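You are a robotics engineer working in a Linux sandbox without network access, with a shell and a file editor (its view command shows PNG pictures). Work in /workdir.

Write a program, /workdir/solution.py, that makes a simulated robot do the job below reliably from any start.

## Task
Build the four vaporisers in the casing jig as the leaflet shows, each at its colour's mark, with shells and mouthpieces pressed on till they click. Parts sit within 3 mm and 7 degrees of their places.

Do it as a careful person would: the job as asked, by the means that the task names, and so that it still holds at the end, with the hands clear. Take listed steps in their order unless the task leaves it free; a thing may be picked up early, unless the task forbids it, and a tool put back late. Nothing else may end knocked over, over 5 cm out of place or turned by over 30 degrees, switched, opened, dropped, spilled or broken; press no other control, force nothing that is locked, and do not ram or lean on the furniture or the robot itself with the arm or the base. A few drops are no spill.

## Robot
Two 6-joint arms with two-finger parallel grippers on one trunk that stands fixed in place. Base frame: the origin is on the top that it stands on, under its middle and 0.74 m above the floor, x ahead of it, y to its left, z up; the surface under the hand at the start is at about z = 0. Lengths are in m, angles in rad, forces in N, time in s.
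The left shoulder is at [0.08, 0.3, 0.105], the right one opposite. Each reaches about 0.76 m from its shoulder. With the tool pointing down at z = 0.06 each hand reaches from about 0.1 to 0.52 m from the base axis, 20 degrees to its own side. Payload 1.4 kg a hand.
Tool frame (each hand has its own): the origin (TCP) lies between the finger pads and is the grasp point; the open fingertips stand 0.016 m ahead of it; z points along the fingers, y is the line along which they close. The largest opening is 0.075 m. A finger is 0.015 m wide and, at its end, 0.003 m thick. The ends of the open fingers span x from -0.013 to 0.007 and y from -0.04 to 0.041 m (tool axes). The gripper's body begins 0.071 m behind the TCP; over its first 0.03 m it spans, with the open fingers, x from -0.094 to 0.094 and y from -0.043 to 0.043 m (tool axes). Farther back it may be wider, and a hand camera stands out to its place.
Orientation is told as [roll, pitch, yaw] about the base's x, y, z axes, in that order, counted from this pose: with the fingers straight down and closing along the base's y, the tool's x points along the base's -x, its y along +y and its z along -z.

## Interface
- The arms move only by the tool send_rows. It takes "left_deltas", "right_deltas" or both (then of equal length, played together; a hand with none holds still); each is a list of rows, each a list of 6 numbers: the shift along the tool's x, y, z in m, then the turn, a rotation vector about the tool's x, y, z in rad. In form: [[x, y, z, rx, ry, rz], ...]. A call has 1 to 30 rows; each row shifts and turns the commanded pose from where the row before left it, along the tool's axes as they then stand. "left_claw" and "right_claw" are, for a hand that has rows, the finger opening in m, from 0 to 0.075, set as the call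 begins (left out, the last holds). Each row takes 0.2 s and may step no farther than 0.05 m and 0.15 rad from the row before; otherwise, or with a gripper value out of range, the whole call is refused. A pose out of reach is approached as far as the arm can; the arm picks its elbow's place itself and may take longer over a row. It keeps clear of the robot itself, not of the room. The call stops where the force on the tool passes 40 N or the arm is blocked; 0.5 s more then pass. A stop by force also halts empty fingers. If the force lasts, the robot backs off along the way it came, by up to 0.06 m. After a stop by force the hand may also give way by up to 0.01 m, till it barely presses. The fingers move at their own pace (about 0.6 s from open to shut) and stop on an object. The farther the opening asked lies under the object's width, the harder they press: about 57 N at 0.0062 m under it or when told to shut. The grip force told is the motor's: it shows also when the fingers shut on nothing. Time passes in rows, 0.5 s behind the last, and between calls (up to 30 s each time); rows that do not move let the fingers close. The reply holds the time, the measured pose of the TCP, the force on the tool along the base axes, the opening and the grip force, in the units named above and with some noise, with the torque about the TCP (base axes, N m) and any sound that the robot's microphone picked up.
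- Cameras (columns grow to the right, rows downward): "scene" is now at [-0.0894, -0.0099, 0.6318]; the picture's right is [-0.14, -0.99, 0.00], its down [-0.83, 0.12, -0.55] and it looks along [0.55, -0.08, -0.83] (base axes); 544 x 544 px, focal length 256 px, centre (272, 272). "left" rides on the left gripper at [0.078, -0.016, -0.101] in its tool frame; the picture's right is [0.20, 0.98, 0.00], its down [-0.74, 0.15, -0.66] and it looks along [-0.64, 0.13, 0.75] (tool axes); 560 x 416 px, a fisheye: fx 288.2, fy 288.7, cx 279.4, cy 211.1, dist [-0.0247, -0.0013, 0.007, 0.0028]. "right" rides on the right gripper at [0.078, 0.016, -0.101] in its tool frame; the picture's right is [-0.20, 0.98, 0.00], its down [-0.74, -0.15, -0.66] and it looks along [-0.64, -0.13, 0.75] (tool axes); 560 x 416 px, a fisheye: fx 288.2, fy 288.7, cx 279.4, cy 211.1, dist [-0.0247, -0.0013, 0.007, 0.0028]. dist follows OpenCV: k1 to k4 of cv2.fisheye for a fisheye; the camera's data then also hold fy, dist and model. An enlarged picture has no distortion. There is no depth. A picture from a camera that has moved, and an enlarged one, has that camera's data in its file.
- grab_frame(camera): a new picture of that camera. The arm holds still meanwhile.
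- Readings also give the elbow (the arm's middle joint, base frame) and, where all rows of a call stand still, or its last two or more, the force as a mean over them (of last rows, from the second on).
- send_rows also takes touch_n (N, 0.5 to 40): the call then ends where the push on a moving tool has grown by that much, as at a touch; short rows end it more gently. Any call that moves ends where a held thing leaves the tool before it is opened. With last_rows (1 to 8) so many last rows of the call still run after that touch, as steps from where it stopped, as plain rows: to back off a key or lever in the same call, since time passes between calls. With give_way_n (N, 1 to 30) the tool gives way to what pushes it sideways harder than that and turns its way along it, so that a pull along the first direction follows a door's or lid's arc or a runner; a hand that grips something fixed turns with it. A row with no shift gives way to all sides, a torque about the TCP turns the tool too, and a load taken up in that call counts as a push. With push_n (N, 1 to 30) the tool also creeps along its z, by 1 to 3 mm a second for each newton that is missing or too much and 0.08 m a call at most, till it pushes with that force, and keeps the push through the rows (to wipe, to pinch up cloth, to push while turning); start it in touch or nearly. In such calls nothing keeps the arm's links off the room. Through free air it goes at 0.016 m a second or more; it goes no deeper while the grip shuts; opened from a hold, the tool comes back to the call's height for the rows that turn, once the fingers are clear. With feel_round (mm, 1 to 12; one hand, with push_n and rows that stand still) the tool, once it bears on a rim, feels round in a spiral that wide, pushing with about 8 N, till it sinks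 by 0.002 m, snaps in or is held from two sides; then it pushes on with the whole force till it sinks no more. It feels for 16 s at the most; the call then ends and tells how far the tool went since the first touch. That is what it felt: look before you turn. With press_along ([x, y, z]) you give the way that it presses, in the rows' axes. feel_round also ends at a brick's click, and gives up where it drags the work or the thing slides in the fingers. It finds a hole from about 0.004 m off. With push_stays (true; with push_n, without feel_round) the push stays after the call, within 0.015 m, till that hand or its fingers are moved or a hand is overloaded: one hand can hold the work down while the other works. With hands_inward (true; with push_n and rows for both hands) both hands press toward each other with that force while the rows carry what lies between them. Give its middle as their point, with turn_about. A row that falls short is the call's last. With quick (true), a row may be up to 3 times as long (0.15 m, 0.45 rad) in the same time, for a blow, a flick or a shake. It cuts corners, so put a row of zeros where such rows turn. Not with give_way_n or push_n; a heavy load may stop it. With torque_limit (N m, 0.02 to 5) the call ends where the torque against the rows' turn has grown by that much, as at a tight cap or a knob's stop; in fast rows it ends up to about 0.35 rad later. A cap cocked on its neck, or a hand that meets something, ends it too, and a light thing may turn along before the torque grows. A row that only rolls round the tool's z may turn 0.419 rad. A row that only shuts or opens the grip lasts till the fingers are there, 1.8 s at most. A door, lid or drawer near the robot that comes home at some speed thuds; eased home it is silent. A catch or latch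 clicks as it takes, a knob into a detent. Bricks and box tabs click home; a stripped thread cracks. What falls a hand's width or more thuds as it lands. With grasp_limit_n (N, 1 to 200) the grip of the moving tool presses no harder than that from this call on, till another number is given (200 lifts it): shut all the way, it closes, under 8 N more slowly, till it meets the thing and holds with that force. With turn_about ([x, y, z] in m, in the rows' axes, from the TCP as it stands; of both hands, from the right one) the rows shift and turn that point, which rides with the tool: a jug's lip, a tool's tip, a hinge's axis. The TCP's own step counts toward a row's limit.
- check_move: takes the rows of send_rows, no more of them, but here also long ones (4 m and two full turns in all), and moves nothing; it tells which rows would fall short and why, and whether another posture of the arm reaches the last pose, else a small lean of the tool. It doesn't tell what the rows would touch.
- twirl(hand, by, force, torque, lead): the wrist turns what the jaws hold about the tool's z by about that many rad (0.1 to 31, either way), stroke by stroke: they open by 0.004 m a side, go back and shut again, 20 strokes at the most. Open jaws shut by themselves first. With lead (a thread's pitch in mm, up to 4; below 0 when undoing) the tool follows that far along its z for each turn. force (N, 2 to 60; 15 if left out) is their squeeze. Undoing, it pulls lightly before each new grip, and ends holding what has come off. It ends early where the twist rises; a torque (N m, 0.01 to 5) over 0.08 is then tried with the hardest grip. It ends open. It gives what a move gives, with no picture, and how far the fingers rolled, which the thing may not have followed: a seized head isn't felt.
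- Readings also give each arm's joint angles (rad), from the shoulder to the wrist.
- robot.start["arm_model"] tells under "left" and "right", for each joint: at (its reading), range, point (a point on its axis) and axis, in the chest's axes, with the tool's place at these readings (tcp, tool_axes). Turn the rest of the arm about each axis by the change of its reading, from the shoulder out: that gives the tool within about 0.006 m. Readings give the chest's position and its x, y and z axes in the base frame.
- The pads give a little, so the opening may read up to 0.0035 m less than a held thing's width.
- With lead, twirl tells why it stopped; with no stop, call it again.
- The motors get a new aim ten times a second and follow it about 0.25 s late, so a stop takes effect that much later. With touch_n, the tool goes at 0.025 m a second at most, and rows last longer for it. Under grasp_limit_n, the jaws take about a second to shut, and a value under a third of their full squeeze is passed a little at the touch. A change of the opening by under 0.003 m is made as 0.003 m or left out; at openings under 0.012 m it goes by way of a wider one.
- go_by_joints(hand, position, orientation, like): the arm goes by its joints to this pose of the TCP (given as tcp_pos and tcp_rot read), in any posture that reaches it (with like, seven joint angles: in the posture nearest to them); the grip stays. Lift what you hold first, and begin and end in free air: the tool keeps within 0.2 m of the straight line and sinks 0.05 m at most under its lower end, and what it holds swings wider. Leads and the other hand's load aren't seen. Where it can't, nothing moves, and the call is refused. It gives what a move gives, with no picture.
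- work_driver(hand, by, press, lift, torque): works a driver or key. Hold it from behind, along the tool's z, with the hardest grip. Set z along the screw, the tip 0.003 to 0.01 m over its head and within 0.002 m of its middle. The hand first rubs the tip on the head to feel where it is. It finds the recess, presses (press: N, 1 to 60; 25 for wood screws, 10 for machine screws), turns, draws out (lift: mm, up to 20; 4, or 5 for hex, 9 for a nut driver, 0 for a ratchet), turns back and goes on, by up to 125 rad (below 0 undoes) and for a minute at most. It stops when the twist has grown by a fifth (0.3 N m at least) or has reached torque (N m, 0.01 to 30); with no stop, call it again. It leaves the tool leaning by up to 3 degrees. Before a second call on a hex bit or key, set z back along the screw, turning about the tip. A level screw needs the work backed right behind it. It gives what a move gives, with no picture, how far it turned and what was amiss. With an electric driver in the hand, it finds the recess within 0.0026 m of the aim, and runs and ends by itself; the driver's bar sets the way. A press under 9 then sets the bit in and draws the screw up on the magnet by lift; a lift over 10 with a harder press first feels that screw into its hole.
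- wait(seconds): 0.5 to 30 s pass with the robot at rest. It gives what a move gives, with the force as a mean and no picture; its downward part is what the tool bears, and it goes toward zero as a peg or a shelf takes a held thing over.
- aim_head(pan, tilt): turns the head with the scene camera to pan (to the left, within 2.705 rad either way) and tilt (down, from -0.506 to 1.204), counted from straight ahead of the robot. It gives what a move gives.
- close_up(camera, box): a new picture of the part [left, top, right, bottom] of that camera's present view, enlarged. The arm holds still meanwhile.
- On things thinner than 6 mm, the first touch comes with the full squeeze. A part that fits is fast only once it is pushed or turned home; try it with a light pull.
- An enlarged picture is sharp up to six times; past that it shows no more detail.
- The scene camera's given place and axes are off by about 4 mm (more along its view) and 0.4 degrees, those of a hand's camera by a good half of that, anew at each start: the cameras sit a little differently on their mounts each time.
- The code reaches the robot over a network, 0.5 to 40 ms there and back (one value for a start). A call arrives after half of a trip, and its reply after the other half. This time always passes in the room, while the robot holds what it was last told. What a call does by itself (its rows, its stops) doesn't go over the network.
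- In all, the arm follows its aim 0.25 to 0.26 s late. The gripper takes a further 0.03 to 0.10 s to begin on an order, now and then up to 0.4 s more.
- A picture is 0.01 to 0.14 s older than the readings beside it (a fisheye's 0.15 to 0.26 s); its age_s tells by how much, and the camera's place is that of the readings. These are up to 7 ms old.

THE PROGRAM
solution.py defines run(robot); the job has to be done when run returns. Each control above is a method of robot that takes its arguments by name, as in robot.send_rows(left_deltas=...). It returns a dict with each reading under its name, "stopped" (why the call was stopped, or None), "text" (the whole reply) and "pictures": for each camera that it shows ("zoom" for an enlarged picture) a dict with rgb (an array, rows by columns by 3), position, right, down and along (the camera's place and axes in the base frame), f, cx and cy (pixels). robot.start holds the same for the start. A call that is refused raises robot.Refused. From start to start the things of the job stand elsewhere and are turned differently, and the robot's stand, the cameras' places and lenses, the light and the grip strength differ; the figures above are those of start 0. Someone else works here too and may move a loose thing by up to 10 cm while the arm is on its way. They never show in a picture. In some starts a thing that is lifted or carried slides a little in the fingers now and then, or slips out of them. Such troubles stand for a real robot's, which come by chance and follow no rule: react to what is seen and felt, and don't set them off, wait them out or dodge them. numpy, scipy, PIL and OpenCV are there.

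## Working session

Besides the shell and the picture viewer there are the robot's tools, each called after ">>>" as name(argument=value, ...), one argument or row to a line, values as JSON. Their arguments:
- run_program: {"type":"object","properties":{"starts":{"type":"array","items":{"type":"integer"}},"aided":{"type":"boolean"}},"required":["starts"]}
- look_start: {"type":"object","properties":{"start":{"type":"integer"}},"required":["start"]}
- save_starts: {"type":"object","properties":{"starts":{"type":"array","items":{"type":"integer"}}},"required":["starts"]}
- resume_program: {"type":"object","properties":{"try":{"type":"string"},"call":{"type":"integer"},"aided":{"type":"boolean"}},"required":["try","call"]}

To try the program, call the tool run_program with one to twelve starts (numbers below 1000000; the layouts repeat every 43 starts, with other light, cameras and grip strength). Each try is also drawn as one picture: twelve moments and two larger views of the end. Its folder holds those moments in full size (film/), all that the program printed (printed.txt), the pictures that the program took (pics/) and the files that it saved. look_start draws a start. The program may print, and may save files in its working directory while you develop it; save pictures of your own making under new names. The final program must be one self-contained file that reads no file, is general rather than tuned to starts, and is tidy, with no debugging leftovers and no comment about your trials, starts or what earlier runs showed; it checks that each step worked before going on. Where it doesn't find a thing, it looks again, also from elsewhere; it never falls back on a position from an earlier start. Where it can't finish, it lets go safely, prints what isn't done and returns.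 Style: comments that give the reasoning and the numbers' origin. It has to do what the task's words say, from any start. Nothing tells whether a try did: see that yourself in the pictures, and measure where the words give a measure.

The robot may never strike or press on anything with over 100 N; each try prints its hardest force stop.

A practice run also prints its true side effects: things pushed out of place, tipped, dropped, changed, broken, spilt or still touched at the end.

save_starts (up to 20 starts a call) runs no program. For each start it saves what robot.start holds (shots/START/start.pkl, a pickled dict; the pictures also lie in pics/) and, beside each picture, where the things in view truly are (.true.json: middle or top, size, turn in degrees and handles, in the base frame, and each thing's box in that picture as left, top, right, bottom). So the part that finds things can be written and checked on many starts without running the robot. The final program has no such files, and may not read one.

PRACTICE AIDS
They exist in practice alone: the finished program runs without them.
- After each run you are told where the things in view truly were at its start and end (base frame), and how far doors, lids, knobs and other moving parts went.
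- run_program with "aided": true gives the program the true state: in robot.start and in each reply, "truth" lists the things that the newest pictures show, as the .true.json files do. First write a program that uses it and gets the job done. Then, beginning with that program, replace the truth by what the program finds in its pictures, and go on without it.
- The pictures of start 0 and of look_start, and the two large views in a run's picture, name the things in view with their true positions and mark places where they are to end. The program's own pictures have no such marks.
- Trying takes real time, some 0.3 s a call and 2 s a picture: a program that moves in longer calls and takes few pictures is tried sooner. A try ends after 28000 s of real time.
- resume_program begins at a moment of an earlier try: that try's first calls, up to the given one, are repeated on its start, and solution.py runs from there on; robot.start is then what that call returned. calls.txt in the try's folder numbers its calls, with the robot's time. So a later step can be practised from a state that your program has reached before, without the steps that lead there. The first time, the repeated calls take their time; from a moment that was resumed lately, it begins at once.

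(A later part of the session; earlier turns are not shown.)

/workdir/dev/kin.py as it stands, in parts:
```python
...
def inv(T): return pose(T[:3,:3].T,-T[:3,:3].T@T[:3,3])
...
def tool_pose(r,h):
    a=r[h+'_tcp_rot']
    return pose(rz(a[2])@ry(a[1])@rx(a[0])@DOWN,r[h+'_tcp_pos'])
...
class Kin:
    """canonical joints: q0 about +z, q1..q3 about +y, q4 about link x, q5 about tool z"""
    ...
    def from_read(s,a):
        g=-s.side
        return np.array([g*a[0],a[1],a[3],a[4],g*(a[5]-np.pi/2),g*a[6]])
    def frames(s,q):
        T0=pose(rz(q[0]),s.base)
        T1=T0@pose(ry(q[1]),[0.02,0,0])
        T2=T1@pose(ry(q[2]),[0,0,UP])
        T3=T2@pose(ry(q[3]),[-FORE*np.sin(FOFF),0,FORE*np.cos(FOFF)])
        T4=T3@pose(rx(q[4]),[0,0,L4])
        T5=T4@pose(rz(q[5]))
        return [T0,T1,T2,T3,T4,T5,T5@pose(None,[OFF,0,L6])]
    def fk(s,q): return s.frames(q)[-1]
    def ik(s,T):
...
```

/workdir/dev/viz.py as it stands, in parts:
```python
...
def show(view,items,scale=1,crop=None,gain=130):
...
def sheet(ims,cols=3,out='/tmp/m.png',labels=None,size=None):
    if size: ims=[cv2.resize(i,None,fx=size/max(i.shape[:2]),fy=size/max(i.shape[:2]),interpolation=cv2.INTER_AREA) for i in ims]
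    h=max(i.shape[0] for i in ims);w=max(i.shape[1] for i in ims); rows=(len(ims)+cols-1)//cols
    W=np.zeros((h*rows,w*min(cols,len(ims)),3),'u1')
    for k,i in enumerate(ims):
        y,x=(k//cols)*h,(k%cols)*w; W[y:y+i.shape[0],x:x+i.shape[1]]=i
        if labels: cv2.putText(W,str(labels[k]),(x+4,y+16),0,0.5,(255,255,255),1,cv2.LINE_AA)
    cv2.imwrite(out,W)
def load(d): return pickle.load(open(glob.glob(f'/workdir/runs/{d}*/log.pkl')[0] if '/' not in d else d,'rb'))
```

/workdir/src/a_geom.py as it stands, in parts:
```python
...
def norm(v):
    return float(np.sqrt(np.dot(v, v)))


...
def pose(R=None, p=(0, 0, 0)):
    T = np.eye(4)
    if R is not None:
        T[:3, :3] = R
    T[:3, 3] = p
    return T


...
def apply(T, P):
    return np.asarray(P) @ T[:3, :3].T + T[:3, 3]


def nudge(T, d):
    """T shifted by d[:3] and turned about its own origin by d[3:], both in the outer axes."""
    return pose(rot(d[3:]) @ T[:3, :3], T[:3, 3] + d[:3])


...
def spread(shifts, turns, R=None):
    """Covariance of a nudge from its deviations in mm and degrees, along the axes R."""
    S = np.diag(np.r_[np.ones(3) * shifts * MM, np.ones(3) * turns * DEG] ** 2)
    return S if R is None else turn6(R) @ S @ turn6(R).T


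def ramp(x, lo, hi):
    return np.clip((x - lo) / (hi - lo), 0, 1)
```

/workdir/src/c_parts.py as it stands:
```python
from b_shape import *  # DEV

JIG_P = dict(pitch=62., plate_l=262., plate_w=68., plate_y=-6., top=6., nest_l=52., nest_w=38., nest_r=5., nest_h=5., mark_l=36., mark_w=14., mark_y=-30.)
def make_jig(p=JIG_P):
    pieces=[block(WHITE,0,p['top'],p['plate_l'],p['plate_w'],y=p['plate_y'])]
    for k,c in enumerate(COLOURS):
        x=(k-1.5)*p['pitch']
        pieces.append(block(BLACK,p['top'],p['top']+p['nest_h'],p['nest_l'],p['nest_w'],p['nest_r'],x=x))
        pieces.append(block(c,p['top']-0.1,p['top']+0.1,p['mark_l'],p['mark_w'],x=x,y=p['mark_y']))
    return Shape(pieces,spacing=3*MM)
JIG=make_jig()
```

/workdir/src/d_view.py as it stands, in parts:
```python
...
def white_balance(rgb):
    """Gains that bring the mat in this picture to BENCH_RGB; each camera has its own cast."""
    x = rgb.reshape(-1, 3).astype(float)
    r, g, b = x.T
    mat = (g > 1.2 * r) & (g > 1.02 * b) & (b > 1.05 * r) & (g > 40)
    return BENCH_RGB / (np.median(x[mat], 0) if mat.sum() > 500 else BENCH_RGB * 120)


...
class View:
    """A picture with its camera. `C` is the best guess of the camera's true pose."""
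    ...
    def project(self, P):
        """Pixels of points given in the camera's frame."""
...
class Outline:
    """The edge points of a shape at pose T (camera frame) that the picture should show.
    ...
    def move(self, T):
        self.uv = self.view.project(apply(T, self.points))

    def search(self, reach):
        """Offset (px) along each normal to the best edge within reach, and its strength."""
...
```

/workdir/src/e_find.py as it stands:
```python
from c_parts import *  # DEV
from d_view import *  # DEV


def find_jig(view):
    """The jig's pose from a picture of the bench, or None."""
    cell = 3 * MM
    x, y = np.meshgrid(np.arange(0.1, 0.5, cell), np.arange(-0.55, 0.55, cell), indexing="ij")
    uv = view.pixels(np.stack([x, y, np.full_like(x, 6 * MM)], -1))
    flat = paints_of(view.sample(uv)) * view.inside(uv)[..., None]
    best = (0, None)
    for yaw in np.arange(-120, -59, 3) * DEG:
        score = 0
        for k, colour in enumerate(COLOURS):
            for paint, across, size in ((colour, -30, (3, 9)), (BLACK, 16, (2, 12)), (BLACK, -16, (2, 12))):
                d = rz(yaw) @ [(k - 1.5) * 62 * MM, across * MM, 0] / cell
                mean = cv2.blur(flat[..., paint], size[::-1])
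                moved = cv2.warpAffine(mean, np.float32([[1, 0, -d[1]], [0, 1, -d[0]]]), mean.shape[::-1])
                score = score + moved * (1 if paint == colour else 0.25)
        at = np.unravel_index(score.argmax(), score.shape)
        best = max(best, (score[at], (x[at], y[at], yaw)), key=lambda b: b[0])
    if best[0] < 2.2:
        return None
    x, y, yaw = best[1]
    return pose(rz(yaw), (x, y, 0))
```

```bash
cd /workdir; cat > dev/shapefit.py <<'EOF'
from viz import *
from scipy.spatial import cKDTree
def refine_shape(make,p,names,obs,iters=3,prior=None,eps=0.2,sig=3.0):
    """obs: list of dict(view,T,prior,guess,others). ICP on the parameters, poses eliminated."""
    p=dict(p); p0=dict(p)
    for it in range(iters):
        S=make(p); Ss=[make({**p,n:p[n]+eps}) for n in names]
        H=np.eye(len(names))/sig**2; g=np.array([(p0[n]-p[n]) for n in names])/sig**2; sup=[];rms=[]
        for o in obs:
            v=o['view']; oth=o.get('others',())
            F=Fit(v,S,o.get('guess',o['T']),o['prior'],oth,slack=0.8*MM,start=o['T'],most=500); o['T']=F.T; o['F']=F
            if F.count<20: continue
            sup.append(F.support); O=F.outline; O.move(F.T); P=apply(F.T,O.points); sc=v.f[0]/np.linalg.norm(P,axis=1).mean()
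            sl=np.stack([((v.project(P+1e-5*e)-O.uv)*O.normal).sum(1) for e in np.eye(3)],1)/1e-5
            J=np.hstack([sl,np.cross(P-F.T[:3,3],sl)]); K=[]
            for S2 in Ss:
                O2=Outline(v,S2,F.T,oth,most=5000)
                w=6.
                f=lambda o_:np.c_[o_.uv,w*o_.normal*o_.sign[:,None]*sc*MM,o_.key*100]
                d,i=cKDTree(f(O2)).query(f(O)); k=((O2.uv[i]-O.uv)*O2.normal[i]).sum(1)*np.sign((O2.normal[i]*O.normal).sum(1))/eps
                K.append(np.where(np.abs(k)<2.5*sc*MM,k,0))
            K=np.array(K).T
            off,st=O.search(int(max(3,0.9*MM*sc))); wt=ramp(st,0.3,0.6)/(1+(off/max(1,0.4*MM*sc))**2)**2*min(1,40/len(off))/(0.35**2+(0.1*MM*sc)**2)
            rms.append(np.sqrt((wt*off**2).sum()/wt.sum())/sc/MM)
            B=np.linalg.inv(o['prior']); A=(J.T*wt)@J+B; Cc=(J.T*wt)@K
            gj=(J.T*wt)@off+B@gap(F.T,o.get('guess',F.T))
            H+=(K.T*wt)@K-Cc.T@np.linalg.solve(A,Cc); g+=(K.T*wt)@off-Cc.T@np.linalg.solve(A,gj)
        d=np.linalg.solve(H,g); sd=np.sqrt(np.diag(np.linalg.inv(H)))
        for n,x in zip(names,d): p[n]+=float(np.clip(x,-1.5,1.5))
        print('support',np.round(np.mean(sup),3),'rms mm',np.round(np.mean(rms),3),len(sup))
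    print({n:(round(p[n],2),round(float(s),2)) for n,s in zip(names,sd)})
    return p
EOF
cat > /tmp/t.py <<'EOF'
import sys; sys.path.insert(0,'dev')
from shapefit import *
out={};ims=[]
for s in (0,6,10,11):
    L=load(f'runs/006_start{s}/log.pkl'); st=pickle.load(open(f'shots/{s}/start.pkl','rb'))
    g={c:white_balance(st['pictures'][c]['rgb']) for c in ('left','right')}; g['scene']=white_balance(L[3]['rgb'])
    J=find_jig(View(L[0],g['scene'])); v=View(L[1],g['scene']); Ci=inv(v.C)
    F=Fit(v,JIG,Ci@J,spread([10,10,5],[0.5,0.5,3],Ci[:3,:3]),slack=8*MM); T=v.C@F.T
    T[:3,3]+=(T[:3,3]-v.C[:3,3])*T[2,3]/(v.C[2,3]-T[2,3]); J=pose(rz(np.arctan2(T[1,0],T[0,0])),T[:3,3]); print(J[:3,3])
    obs=[]
    for p in L:
        h=p['tag'].split(':')[0]
        if not p['tag'].endswith('cal'): continue
        v=View(p,g[h]); Ci=inv(v.C); pr=spread(30,6)
        F=Fit(v,JIG,Ci@J,pr,slack=30*MM); F=Fit(v,JIG,F.T,pr,slack=5*MM)
        obs.append(dict(p=p,T=F.T,prior=pr,h=h,J=J,sup=F.support,g=g[h]))
        if F.support<0.6 and len(ims)<9: ims.append(show(v,[(JIG,F.T)]))
    print(s,np.round([o['sup'] for o in obs],1)); out[s]=obs
pickle.dump(out,open('/tmp/cal.pkl','wb'))
if ims: sheet(ims)
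EOF
python3 /tmp/t.py
```

```text
[ 0.2514 -0.0603  0.    ]
0 [0.8 0.8 0.9 0.7 0.9 1.  1.  0.6 0.9 0.7 0.8 0.9 0.7 0.8 0.8 0.8 0.9 0.9 0.7 0.6 0.8 0.8 1.  0.6 0.7 0.8 0.7 0.8 0.9 0.7 0.7 1.  0.9 0.9 1.  0.6 0.7 0.8 0.8 0.7 0.9 1.  0.9 0.7 0.7 1.  0.8 0.7 0.8
 0.9 0.8 0.8 1.  0.7 0.8 0.9 0.5 0.8 1.  1.  0.7 1.  1.  0.9 0.9 0.8 0.9 0.6 0.6 0.7]
[0.2524 0.0407 0.    ]
6 [0.5 0.7 0.7 0.6 0.7 0.9 0.9 0.5 1.  0.7 0.9 0.8 0.8 0.9 0.8 0.9 0.7 0.7 0.7 0.9 0.9 0.7 0.5 0.9 1.  0.7 0.9 0.9 0.9 0.9 0.5 0.8 0.3 0.9 0.9 0.8 0.8 0.9 0.5 0.4 0.7 0.9 0.8 0.9 0.9 0.7 0.8 0.9 1.
 0.8 0.9 0.8 0.8 0.7 0.7 0.9 0.8 0.9 0.8 0.9 1.  0.8 1.  0.5 0.8 1.  0.9 0.9 1.  1. ]
[0.304  0.0367 0.    ]
10 [0.7 0.5 0.7 0.6 0.8 0.2 0.4 0.8 0.8 0.7 0.5 0.5 0.7 0.8 0.7 0.6 0.6 0.6 0.6 0.6 0.7 0.9 0.8 0.9 0.6 0.6 0.7 0.8 0.6 0.3 0.7 0.7 0.5 0.7 0.8 0.7 0.8 0.8 0.8 0.8 0.6 0.7 0.7 0.6 0.7 0.7 0.7 0.8 0.9
 0.6 0.7 0.6 0.6 0.6 0.8 0.7 0.7 0.8 0.8 0.6 0.5 0.9 0.9 0.5 0.7 0.8 0.7 0.4 0.8 0.8]
[ 0.2496 -0.0135  0.    ]
11 [0.7 0.7 0.8 0.7 0.6 0.9 0.9 1.  0.6 0.6 0.8 0.9 0.8 0.9 0.8 0.9 0.8 1.  0.6 0.6 0.7 0.7 0.9 0.8 0.8 0.8 0.6 0.8 0.6 1.  1.  0.9 0.8 0.9 1.  0.7 0.7 0.6 0.8 0.7 0.6 0.8 0.8 0.9 0.6 0.8 0.8 0.9 0.9
 0.9 0.8 0.6 0.7 0.9 0.7 0.8 0.6 0.8 0.7 0.9 0.9 0.5 0.6 0.7 0.9 0.9 0.9 0.9 0.9 1. ]
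```

```bash
cd /workdir; cat > /tmp/t.py <<'EOF'
import sys; sys.path.insert(0,'dev')
from shapefit import *
out=pickle.load(open('/tmp/cal.pkl','rb'))
obs=[o for s in (0,6,11) for o in out[s] if o['sup']>0.6 and 'dist' not in o['p']][::2]
for o in obs: o['view']=View(o['p'],o['g'])
p=refine_shape(make_jig,JIG_P,[n for n in JIG_P if n!='pitch'],obs,iters=3)
S=make_jig(p)
obs.sort(key=lambda o:o['F'].support)
sheet([show(o['view'],[o['F'].outline]) for o in obs[:6]],labels=[o['F'].support for o in obs])
EOF
python3 /tmp/t.py
```

```text
support 0.8 rms mm 0.309 83
support 0.868 rms mm 0.252 83
support 0.87 rms mm 0.231 83
{'plate_l': (263.03, 0.06), 'plate_w': (69.49, 0.04), 'plate_y': (-5.49, 0.02), 'top': (6.39, 0.05), 'nest_l': (52.17, 0.03), 'nest_w': (38.02, 0.03), 'nest_r': (4.49, 0.03), 'nest_h': (5.28, 0.04), 'mark_l': (35.93, 0.04), 'mark_w': (12.98, 0.03), 'mark_y': (-30.43, 0.02)}
```

View /tmp/m.png

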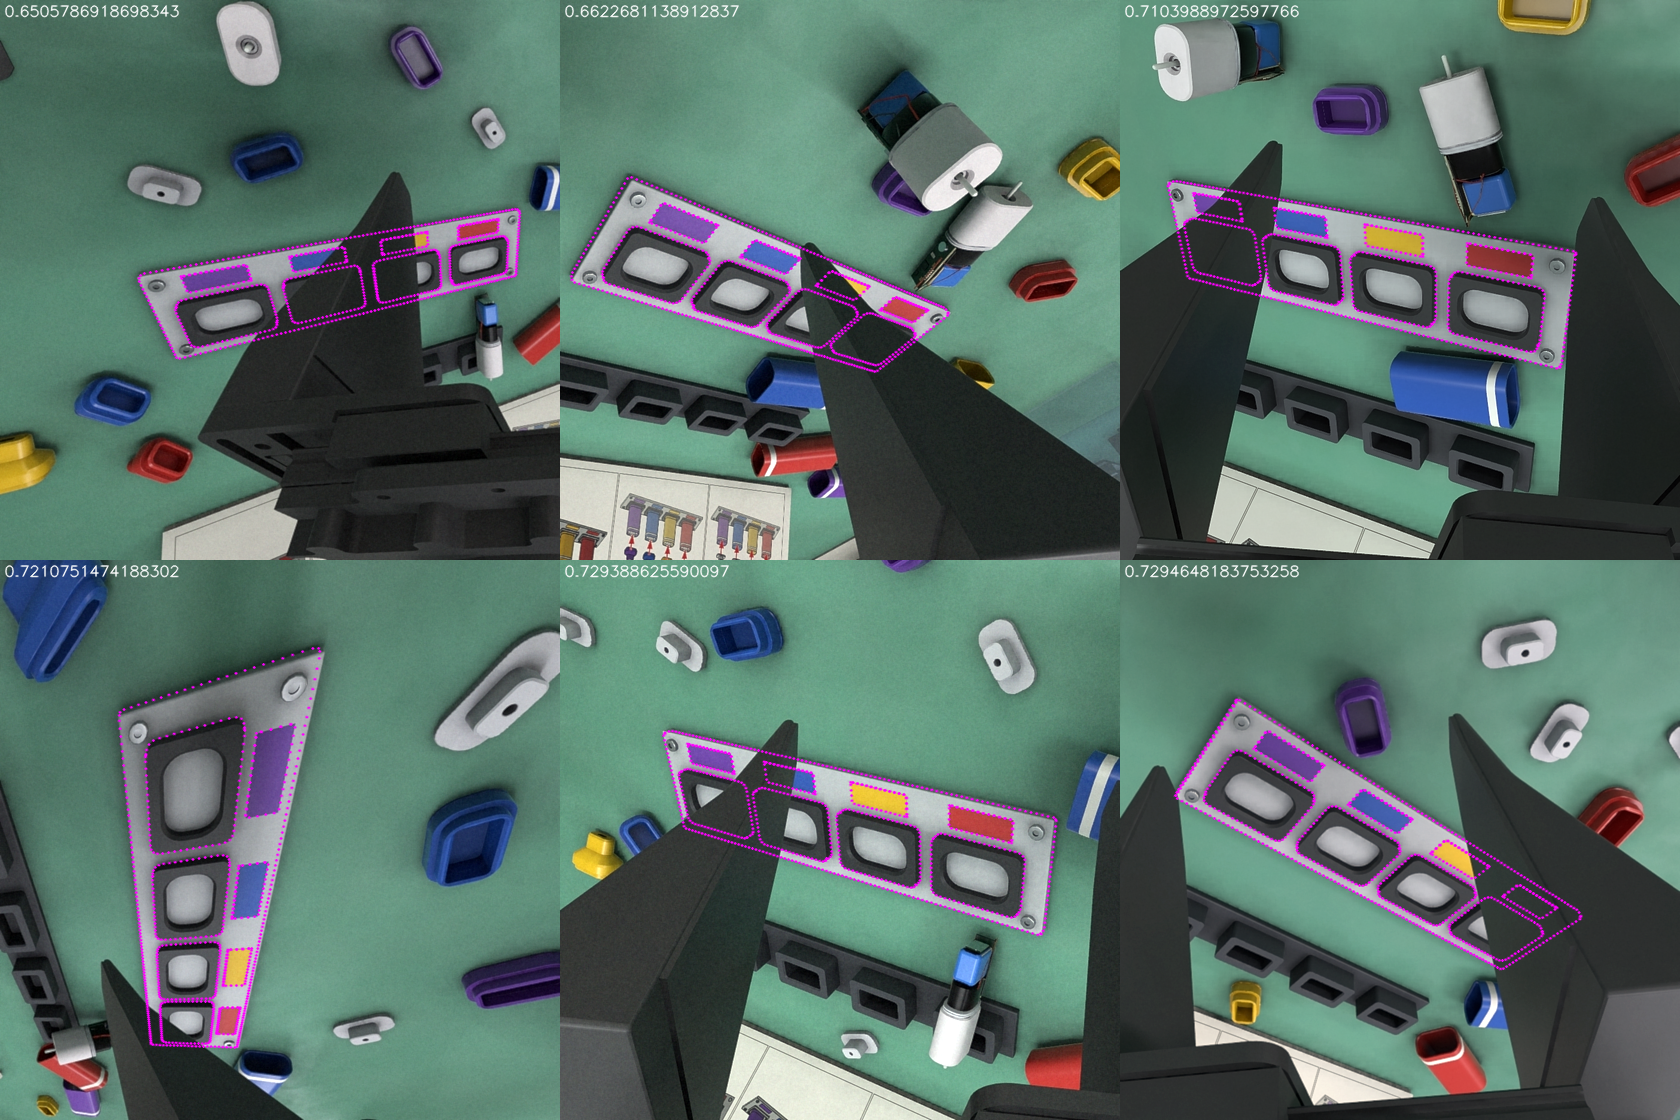

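```bash
cd /workdir; sed -i 's/^JIG_P = .*/JIG_P = dict(pitch=62., plate_l=263., plate_w=69.5, plate_y=-5.5, top=6., nest_l=52.1, nest_w=38.05, nest_r=4.4, nest_h=5.25, mark_l=36., mark_w=13., mark_y=-30.45)/' src/c_parts.py
cat > /tmp/t.py <<'EOF'
import sys; sys.path.insert(0,'dev')
from viz import *
import kin
out=pickle.load(open('/tmp/cal.pkl','rb'))
D={}
for s,obs in out.items():
    for o in obs:
        v=View(o['p'],o['g']); F=Fit(v,JIG,o['T'],o['prior'],slack=2*MM,most=500)
        if F.support<0.55: continue
        p=o['p']; h=o['h']
        D.setdefault((s,h),[]).append(dict(T=F.T,info=F.info,C=v.C,J=o['J'],read=p['read'],fish='dist' in p,qt=p.get('qt'),q0=p.get('q0'),sup=F.support))
pickle.dump(D,open('/tmp/cal2.pkl','wb'))
for (s,h),d in D.items():
    X=np.array([gap(pose(),inv(kin.tool_pose(o['read'],h))@o['C']) for o in d]); print(s,h,X.mean(0),X.std(0))
    E=np.array([gap(pose(),inv(o['C'])@o['J']@inv(o['T'])) for o in d]); print('   err mm',(E[:,:3].mean(0)/MM).round(1),(E[:,:3].std(0)/MM).round(1),'deg',(E[:,3:].mean(0)/DEG).round(1),(E[:,3:].std(0)/DEG).round(1))
    k=kin.Kin(h)
    dq=np.array([k.from_read(o['read'][h+'_joint angles'])-o['qt'] for o in d if not o['fish']]); print('   q-qt',dq.mean(0),dq.std(0))
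    print('   F',np.array([o['read'][h+'_ft_force'] for o in d]).std(0))
    sd=np.array([np.sqrt(np.diag(np.linalg.inv(o['info']))) for o in d]); print('   fit sd',np.median(sd,0)*[1e3,1e3,1e3,57,57,57])
EOF
python3 /tmp/t.py
cat > dev/calfit.py <<'EOF'
import sys; sys.path.insert(0,'/workdir/dev')
from viz import *
import kin
from scipy.optimize import least_squares
D=pickle.load(open('/tmp/cal2.pkl','rb'))
MASS=[(1,[0,0,0.13],1.2),(2,[-0.03,0,0.13],1.0),(3,[0,0,0.05],0.45),(4,[0,0,0.0],0.4),(5,[0,0,0.07],0.7)]
AX=[2,1,1,1,0,2]
def grav(k,q):
    F=k.frames(q); tau=np.zeros(6)
    for i,c,m in MASS:
        c=apply(F[i],c)
        for j in range(i+1): tau[j]+=np.cross(c-F[j][:3,3],[0,0,-9.81*m])@F[j][:3,AX[j]]
    return tau
def prep(key):
    s,h=key; k=kin.Kin(h); d=D[key]
    X=np.mean([gap(pose(),inv(kin.tool_pose(o['read'],h))@o['C']) for o in d],0); CAM=nudge(pose(),X)
    for o in d: o['q']=k.ik(o['C']@inv(CAM)); o['tau']=grav(k,o['q'])
    return k,CAM,[o for o in d if not o['fish']]
def solve(key,feat,show=False,extra=None):
    k,CAM,d=prep(key); Fe=[feat(o) for o in d]; n=Fe[0].shape[1]
    def res(x,raw=False):
        r=[]
        for o,f in zip(d,Fe):
            T=k.fk(o['q']+f@x[12:]); C=T@nudge(CAM,x[:6]); J=nudge(o['J'],x[6:12])
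            e=gap(inv(C)@J,o['T'])
            if raw:
                Tt=J@inv(o['T'])@inv(nudge(CAM,x[:6])); r.append(np.r_[gap(T,Tt),k.ik(Tt)-k.ik(T)]); continue
            S=np.linalg.inv(o['info'])+spread(0.7,0.15); r.append(np.linalg.solve(np.linalg.cholesky(S),e))
        if raw: return np.array(r)
        return np.r_[np.concatenate(r),x[:3]/.003,x[3:6]/.005,x[6:9]/.006,x[9:12]/.005,x[12:]/0.1]
    R=least_squares(res,np.zeros(12+n),loss='soft_l1',x_scale=0.01); E=res(R.x,True)
    md=lambda E:1.48*np.median(np.abs(E),0)
    print(key,'mm',(md(E[:,:3])/MM).round(2),'deg',(md(E[:,3:6])/DEG).round(2),'q',(md(E[:,6:])/DEG).round(2))
    if show: print('    cam',(R.x[:6]*[1e3,1e3,1e3,57,57,57]).round(1),'jig',(R.x[6:12]*[1e3,1e3,1e3,57,57,57]).round(1),'\n    ',(R.x[12:]/DEG).round(2))
    return d,E,R.x
if __name__=='__main__':
    I=np.eye(6)
    for name,feat in (('offs',lambda o:I),('offs+sag',lambda o:np.hstack([I,np.diag(o['tau'])[:,1:5]])),):
        print(name)
        for key in D: solve(key,feat,True)
EOF
python3 dev/calfit.py
```

```text
0 right [ 0.0785  0.0166 -0.1004 -0.5148 -0.633   1.6906] [0.0009 0.0007 0.0003 0.0009 0.0008 0.0007]
   err mm [ 8.4 -2.2  0.5] [5.3 4.8 3.2] deg [-0.3 -1.2  3.3] [1.6 0.9 0.7]
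   q-qt [-0.0006 -0.0002 -0.0005  0.     -0.0003 -0.0003] [0.0074 0.0062 0.0088 0.0074 0.0056 0.0073]
   F [0.5247 0.793  0.6162]
   fit sd [0.1309 0.1287 0.3872 0.2894 0.2273 0.1469]
0 left [ 0.0783 -0.016  -0.1006 -0.5999 -0.4885  1.3046] [0.0003 0.0003 0.0003 0.0006 0.0009 0.0006]
   err mm [-3.  -2.3 -2.4] [4.8 7.9 3.6] deg [-0.6  0.1 -0.1] [1.1 0.9 0.8]
   q-qt [ 0.0003 -0.001   0.0012 -0.0011 -0.0001  0.0005] [0.005  0.006  0.0073 0.0075 0.0053 0.0068]
   F [0.6441 1.0057 0.659 ]
   fit sd [0.1378 0.1616 0.4847 0.3216 0.2571 0.1663]
6 right [ 0.0785  0.0164 -0.1005 -0.5149 -0.6323  1.6895] [0.0005 0.0006 0.0002 0.0006 0.0007 0.0007]
   err mm [ 2.7 -0.2  8.5] [6.  9.7 7.5] deg [-2.3  1.7 -1.1] [1.6 2.5 1.5]
   q-qt [ 0.0002  0.     -0.0013  0.0014  0.0003 -0.0001] [0.0043 0.0072 0.0086 0.0069 0.0041 0.0066]
   F [0.5785 0.8308 0.649 ]
   fit sd [0.1337 0.1354 0.4636 0.3127 0.2504 0.1616]
6 left [ 0.0782 -0.0159 -0.1006 -0.5996 -0.4878  1.3034] [0.0002 0.0002 0.0002 0.0008 0.0007 0.0006]
   err mm [3.1 2.1 4.5] [3.3 4.5 3.9] deg [0.4 1.4 1.6] [1.8 0.9 0.8]
   q-qt [-0.0001 -0.0002 -0.0001  0.0003 -0.0011  0.001 ] [0.0053 0.007  0.0077 0.0069 0.0044 0.0104]
   F [0.6832 0.8388 0.5388]
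   fit sd [0.1223 0.1288 0.4431 0.2958 0.2374 0.1261]
10 right [ 0.0776  0.0162 -0.0999 -0.5148 -0.6323  1.6903] [0.0005 0.0008 0.0002 0.0013 0.0011 0.0005]
   err mm [-5.1 -5.7 -4. ] [6.  7.5 5.7] deg [ 1.3  0.3 -1.2] [1.3 2.  1.3]
   q-qt [-0.0007 -0.001   0.0005 -0.0003  0.0002 -0.0004] [0.0045 0.0065 0.0091 0.01   0.0043 0.0066]
   F [0.8146 0.7628 0.6543]
   fit sd [0.1508 0.1341 0.6289 0.3239 0.2579 0.1673]
10 left [ 0.0779 -0.0163 -0.1004 -0.599  -0.4885  1.3038] [0.0002 0.0003 0.0001 0.0009 0.0008 0.0006]
   err mm [-7.  -0.4  1.2] [5.1 7.7 3.8] deg [ 2.   2.1 -4.1] [1.8 1.8 1.5]
   q-qt [-0.0005 -0.0006  0.0004 -0.0009 -0.0001 -0.0007] [0.0037 0.0051 0.0041 0.0041 0.0042 0.0064]
   F [0.669  0.6684 0.7609]
   fit sd [0.1531 0.1233 0.5018 0.3001 0.2807 0.1658]
11 right [ 0.0781  0.0156 -0.1001 -0.5157 -0.632   1.6884] [0.0008 0.0006 0.0002 0.001  0.001  0.0007]
   err mm [ 9.1 -1.5  0.1] [5.6 8.5 4.8] deg [-0.8 -1.5  1.8] [1.  0.9 0.8]
   q-qt [-0.0001 -0.     -0.0004  0.0001  0.0004 -0.0003] [0.0045 0.0057 0.0065 0.0059 0.0039 0.0067]
   F [0.6126 0.698  0.621 ]
   fit sd [0.1529 0.132  0.4542 0.3188 0.2468 0.1546]
11 left [ 0.0782 -0.0164 -0.1006 -0.5999 -0.487   1.3024] [0.0003 0.0003 0.0002 0.001  0.0005 0.0006]
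   err mm [-6.2 -3.7  1.6] [ 9.  11.   8.5] deg [-0.5  0.4 -0.8] [1.6 2.1 1.5]
   q-qt [ 0.0005 -0.0003  0.0008 -0.0003 -0.0003  0.0004] [0.0038 0.005  0.0069 0.0056 0.0046 0.007 ]
   F [0.7736 0.7481 0.7106]
   fit sd [0.1208 0.1301 0.4437 0.3327 0.2317 0.1579]
offs
(0, 'right') mm [0.64 0.49 0.58] deg [0.1  0.26 0.1 ] q [0.29 0.18 0.26 0.16 0.26 0.21]
    cam [-0.3  1.8 -0.9  0.  -0.3 -0. ] jig [ 0.6  4.8  2.9  0.3  0.2 -0. ] 
     [-0.68 -0.02  0.27 -0.52 -2.53  2.83]
(0, 'left') mm [0.65 0.58 0.79] deg [0.15 0.19 0.12] q [0.24 0.25 0.44 0.47 0.28 0.22]
    cam [ 3.1  0.6 -4.4  0.1 -0.2 -0. ] jig [ 6.4  0.2  0.5 -0.1  0.5 -0.1] 
     [ 0.07  0.51  0.13 -1.38 -0.02 -0.1 ]
(6, 'right') mm [0.96 0.55 0.46] deg [0.12 0.28 0.17] q [0.26 0.23 0.36 0.2  0.23 0.18]
    cam [-2.9 -0.7  2.3  0.1 -0.2  0. ] jig [13.6 -0.   1.5  0.3  0.3  0.1] 
     [-0.24  0.36 -0.21 -3.85 -1.78 -2.28]
(6, 'left') mm [0.71 0.27 0.57] deg [0.24 0.18 0.13] q [0.23 0.23 0.38 0.33 0.16 0.17]
    cam [-0.1  1.4 -4.  -0.5 -0.1 -0. ] jig [-8.2  2.7  6.  -0.1  0.4  0. ] 
     [ 0.03  0.33 -0.17  2.22 -1.15  0.39]
(10, 'right') mm [0.82 0.75 0.7 ] deg [0.22 0.25 0.2 ] q [0.23 0.24 0.39 0.27 0.23 0.3 ]
    cam [ 4.9  1.9 -3.8  0.2 -0.1 -0. ] jig [-14.5   3.1   9.4   0.2   0.3  -0.1] 
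     [ 0.35 -0.07 -0.63  3.75  0.77 -0.31]
(10, 'left') mm [0.74 0.56 1.06] deg [0.23 0.21 0.16] q [0.16 0.22 0.51 0.48 0.18 0.22]
    cam [ 0.9 -2.8 -1.1 -0.1 -0.1  0. ] jig [-12.   -2.    3.   -0.1   0.6   0.1] 
     [ 1.04  0.85 -0.19  2.79  2.82 -3.54]
(11, 'right') mm [0.77 0.62 0.58] deg [0.14 0.27 0.13] q [0.27 0.18 0.26 0.29 0.22 0.25]
    cam [-1.6 -0.2 -1.4  0.  -0.1  0. ] jig [13.1  3.3  5.3  0.4  0.3  0. ] 
     [-0.62  0.16 -0.43 -1.31 -0.63  1.8 ]
(11, 'left') mm [0.74 0.52 0.95] deg [0.18 0.3  0.15] q [0.26 0.39 0.52 0.43 0.26 0.25]
    cam [ 0.6  1.8 -0.8 -0.1 -0.  -0. ] jig [ 8.8 -1.8  2.2 -0.   0.7 -0. ] 
     [-0.38  0.78 -0.38 -2.2   1.71 -1.26]
offs+sag
(0, 'right') mm [0.81 0.5  0.61] deg [0.09 0.18 0.11] q [0.29 0.16 0.25 0.18 0.23 0.2 ]
    cam [-0.7  1.8  1.4  0.  -0.3 -0. ] jig [ 0.3  4.5  0.1  0.2  0.3 -0. ] 
     [-0.68 -0.19  0.18 -0.48 -2.52  2.83  0.04  0.02  0.36  1.09]
(0, 'left') mm [0.9  0.51 0.76] deg [0.13 0.23 0.13] q [0.27 0.24 0.51 0.44 0.27 0.24]
    cam [ 2.7  0.5 -2.9  0.1 -0.1 -0. ] jig [ 6.1  0.9 -1.5  0.1  0.5 -0.1] 
     [ 0.08  0.09 -0.01 -1.43 -0.01 -0.09  0.05  0.06  0.3   0.73]
(6, 'right') mm [0.96 0.49 0.29] deg [0.09 0.27 0.16] q [0.25 0.22 0.3  0.24 0.24 0.24]
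    cam [-3.2 -0.8  3.3  0.1 -0.1  0. ] jig [12.9 -1.2 -0.3  0.3  0.3  0.1] 
     [-0.22 -0.39  0.71 -4.13 -1.75 -2.28  0.05 -0.05  0.25  0.71]
(6, 'left') mm [0.82 0.27 0.5 ] deg [0.14 0.16 0.15] q [0.16 0.22 0.29 0.2  0.18 0.18]
    cam [-0.4  1.3 -2.2 -0.5 -0.  -0. ] jig [-8.3  3.   1.1  0.   0.5  0. ] 
     [ 0.02  0.2   0.5   1.66 -1.2   0.37  0.04 -0.02  0.59  0.83]
(10, 'right') mm [0.95 0.59 0.81] deg [0.16 0.16 0.21] q [0.26 0.18 0.3  0.26 0.18 0.29]
    cam [ 4.6  1.9  0.1  0.2 -0.1 -0. ] jig [-14.9   1.7   1.6   0.    0.3  -0.1] 
     [ 0.34 -0.85  1.31  2.9   0.81 -0.35  0.07 -0.15  0.79  1.84]
(10, 'left') mm [0.64 0.58 1.07] deg [0.21 0.15 0.16] q [0.18 0.22 0.49 0.37 0.14 0.28]
    cam [ 0.5 -2.8 -0.1 -0.1 -0.   0. ] jig [-12.3  -1.3  -0.3  -0.    0.6   0.1] 
     [ 1.08  0.33 -0.35  2.31  2.82 -3.48  0.06  0.15  0.35  0.58]
(11, 'right') mm [0.83 0.65 0.48] deg [0.13 0.23 0.11] q [0.19 0.19 0.25 0.23 0.21 0.29]
    cam [-2.  -0.3  0.5  0.  -0.   0. ] jig [12.6  2.3  2.1  0.3  0.3  0. ] 
     [-0.63 -0.24 -0.35 -1.4  -0.61  1.77  0.06  0.04  0.25  1.07]
(11, 'left') mm [0.87 0.55 1.03] deg [0.15 0.26 0.16] q [0.26 0.35 0.44 0.34 0.33 0.27]
    cam [ 0.5  1.8  0.8 -0.1  0.  -0. ] jig [ 8.2 -1.1 -0.6  0.1  0.8 -0.1] 
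     [-0.4   0.35  0.36 -2.43  1.69 -1.27  0.04 -0.06  0.28  0.92]
```

```bash
cd /workdir && ls -la . dev src runs && wc -l src/* dev/*
```

```text
.:
total 44
drwxr-xr-x  8 agent agent 4096 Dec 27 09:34 .
drwxr-xr-x 22 root  root  4096 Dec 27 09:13 ..
drwxr-xr-x  3 agent agent 4096 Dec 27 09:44 dev
-rw-r--r--  1 agent agent  675 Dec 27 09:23 mont.py
drwxr-xr-x  2 agent agent 4096 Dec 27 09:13 pics
drwxr-xr-x 21 agent agent 4096 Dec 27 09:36 runs
drwxr-xr-x 22 agent agent 4096 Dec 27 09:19 shots
-rw-r--r--  1 agent agent 1716 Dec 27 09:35 solution.py
drwxr-xr-x  3 agent agent 4096 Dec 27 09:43 src
drwxr-xr-x  3 agent agent 4096 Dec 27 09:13 start0

dev:
total 32
drwxr-xr-x 3 agent agent 4096 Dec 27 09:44 .
drwxr-xr-x 8 agent agent 4096 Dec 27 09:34 ..
drwxr-xr-x 2 agent agent 4096 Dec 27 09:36 __pycache__
-rw-r--r-- 1 agent agent 2046 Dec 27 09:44 calfit.py
-rw-r--r-- 1 agent agent 3611 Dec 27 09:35 exp.py
-rw-r--r-- 1 agent agent 3293 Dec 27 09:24 kin.py
-rw-r--r-- 1 agent agent 2106 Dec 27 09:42 shapefit.py
-rw-r--r-- 1 agent agent 1464 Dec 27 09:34 viz.py

runs:
total 84
drwxr-xr-x 21 agent agent 4096 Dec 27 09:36 .
drwxr-xr-x  8 agent agent 4096 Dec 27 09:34 ..
drwxr-xr-x  4 agent agent 4096 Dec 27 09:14 001_start0
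drwxr-xr-x  4 agent agent 4096 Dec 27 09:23 003_start0
drwxr-xr-x  4 agent agent 4096 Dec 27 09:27 004_start0
drwxr-xr-x  4 agent agent 4096 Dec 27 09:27 004_start1
drwxr-xr-x  4 agent agent 4096 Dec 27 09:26 004_start10
drwxr-xr-x  4 agent agent 4096 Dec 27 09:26 004_start11
drwxr-xr-x  4 agent agent 4096 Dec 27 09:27 004_start12
drwxr-xr-x  4 agent agent 4096 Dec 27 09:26 004_start13
drwxr-xr-x  4 agent agent 4096 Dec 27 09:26 004_start14
drwxr-xr-x  4 agent agent 4096 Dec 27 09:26 004_start2
drwxr-xr-x  4 agent agent 4096 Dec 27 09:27 004_start3
drwxr-xr-x  4 agent agent 4096 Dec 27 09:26 004_start5
drwxr-xr-x  4 agent agent 4096 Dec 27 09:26 004_start6
drwxr-xr-x  4 agent agent 4096 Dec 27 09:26 004_start7
drwxr-xr-x  4 agent agent 4096 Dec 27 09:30 005_start0
drwxr-xr-x  4 agent agent 4096 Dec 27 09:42 006_start0
drwxr-xr-x  4 agent agent 4096 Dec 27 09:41 006_start10
drwxr-xr-x  4 agent agent 4096 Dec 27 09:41 006_start11
drwxr-xr-x  4 agent agent 4096 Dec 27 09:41 006_start6

src:
total 48
drwxr-xr-x 3 agent agent  4096 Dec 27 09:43 .
drwxr-xr-x 8 agent agent  4096 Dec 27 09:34 ..
drwxr-xr-x 2 agent agent  4096 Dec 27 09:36 __pycache__
-rw-r--r-- 1 agent agent  2342 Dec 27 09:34 a_geom.py
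-rw-r--r-- 1 agent agent  4319 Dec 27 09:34 b_shape.py
-rw-r--r-- 1 agent agent   619 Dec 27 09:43 c_parts.py
-rw-r--r-- 1 agent agent 12994 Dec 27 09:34 d_view.py
-rw-r--r-- 1 agent agent  1186 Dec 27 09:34 e_find.py
      0 src/__pycache__
     99 src/a_geom.py
     91 src/b_shape.py
     11 src/c_parts.py
    249 src/d_view.py
     25 src/e_find.py
      0 dev/__pycache__
     40 dev/calfit.py
     61 dev/exp.py
     75 dev/kin.py
     32 dev/shapefit.py
     22 dev/viz.py
    705 totalwc: src/__pycache__: Is a directory
wc: dev/__pycache__: Is a directory
```

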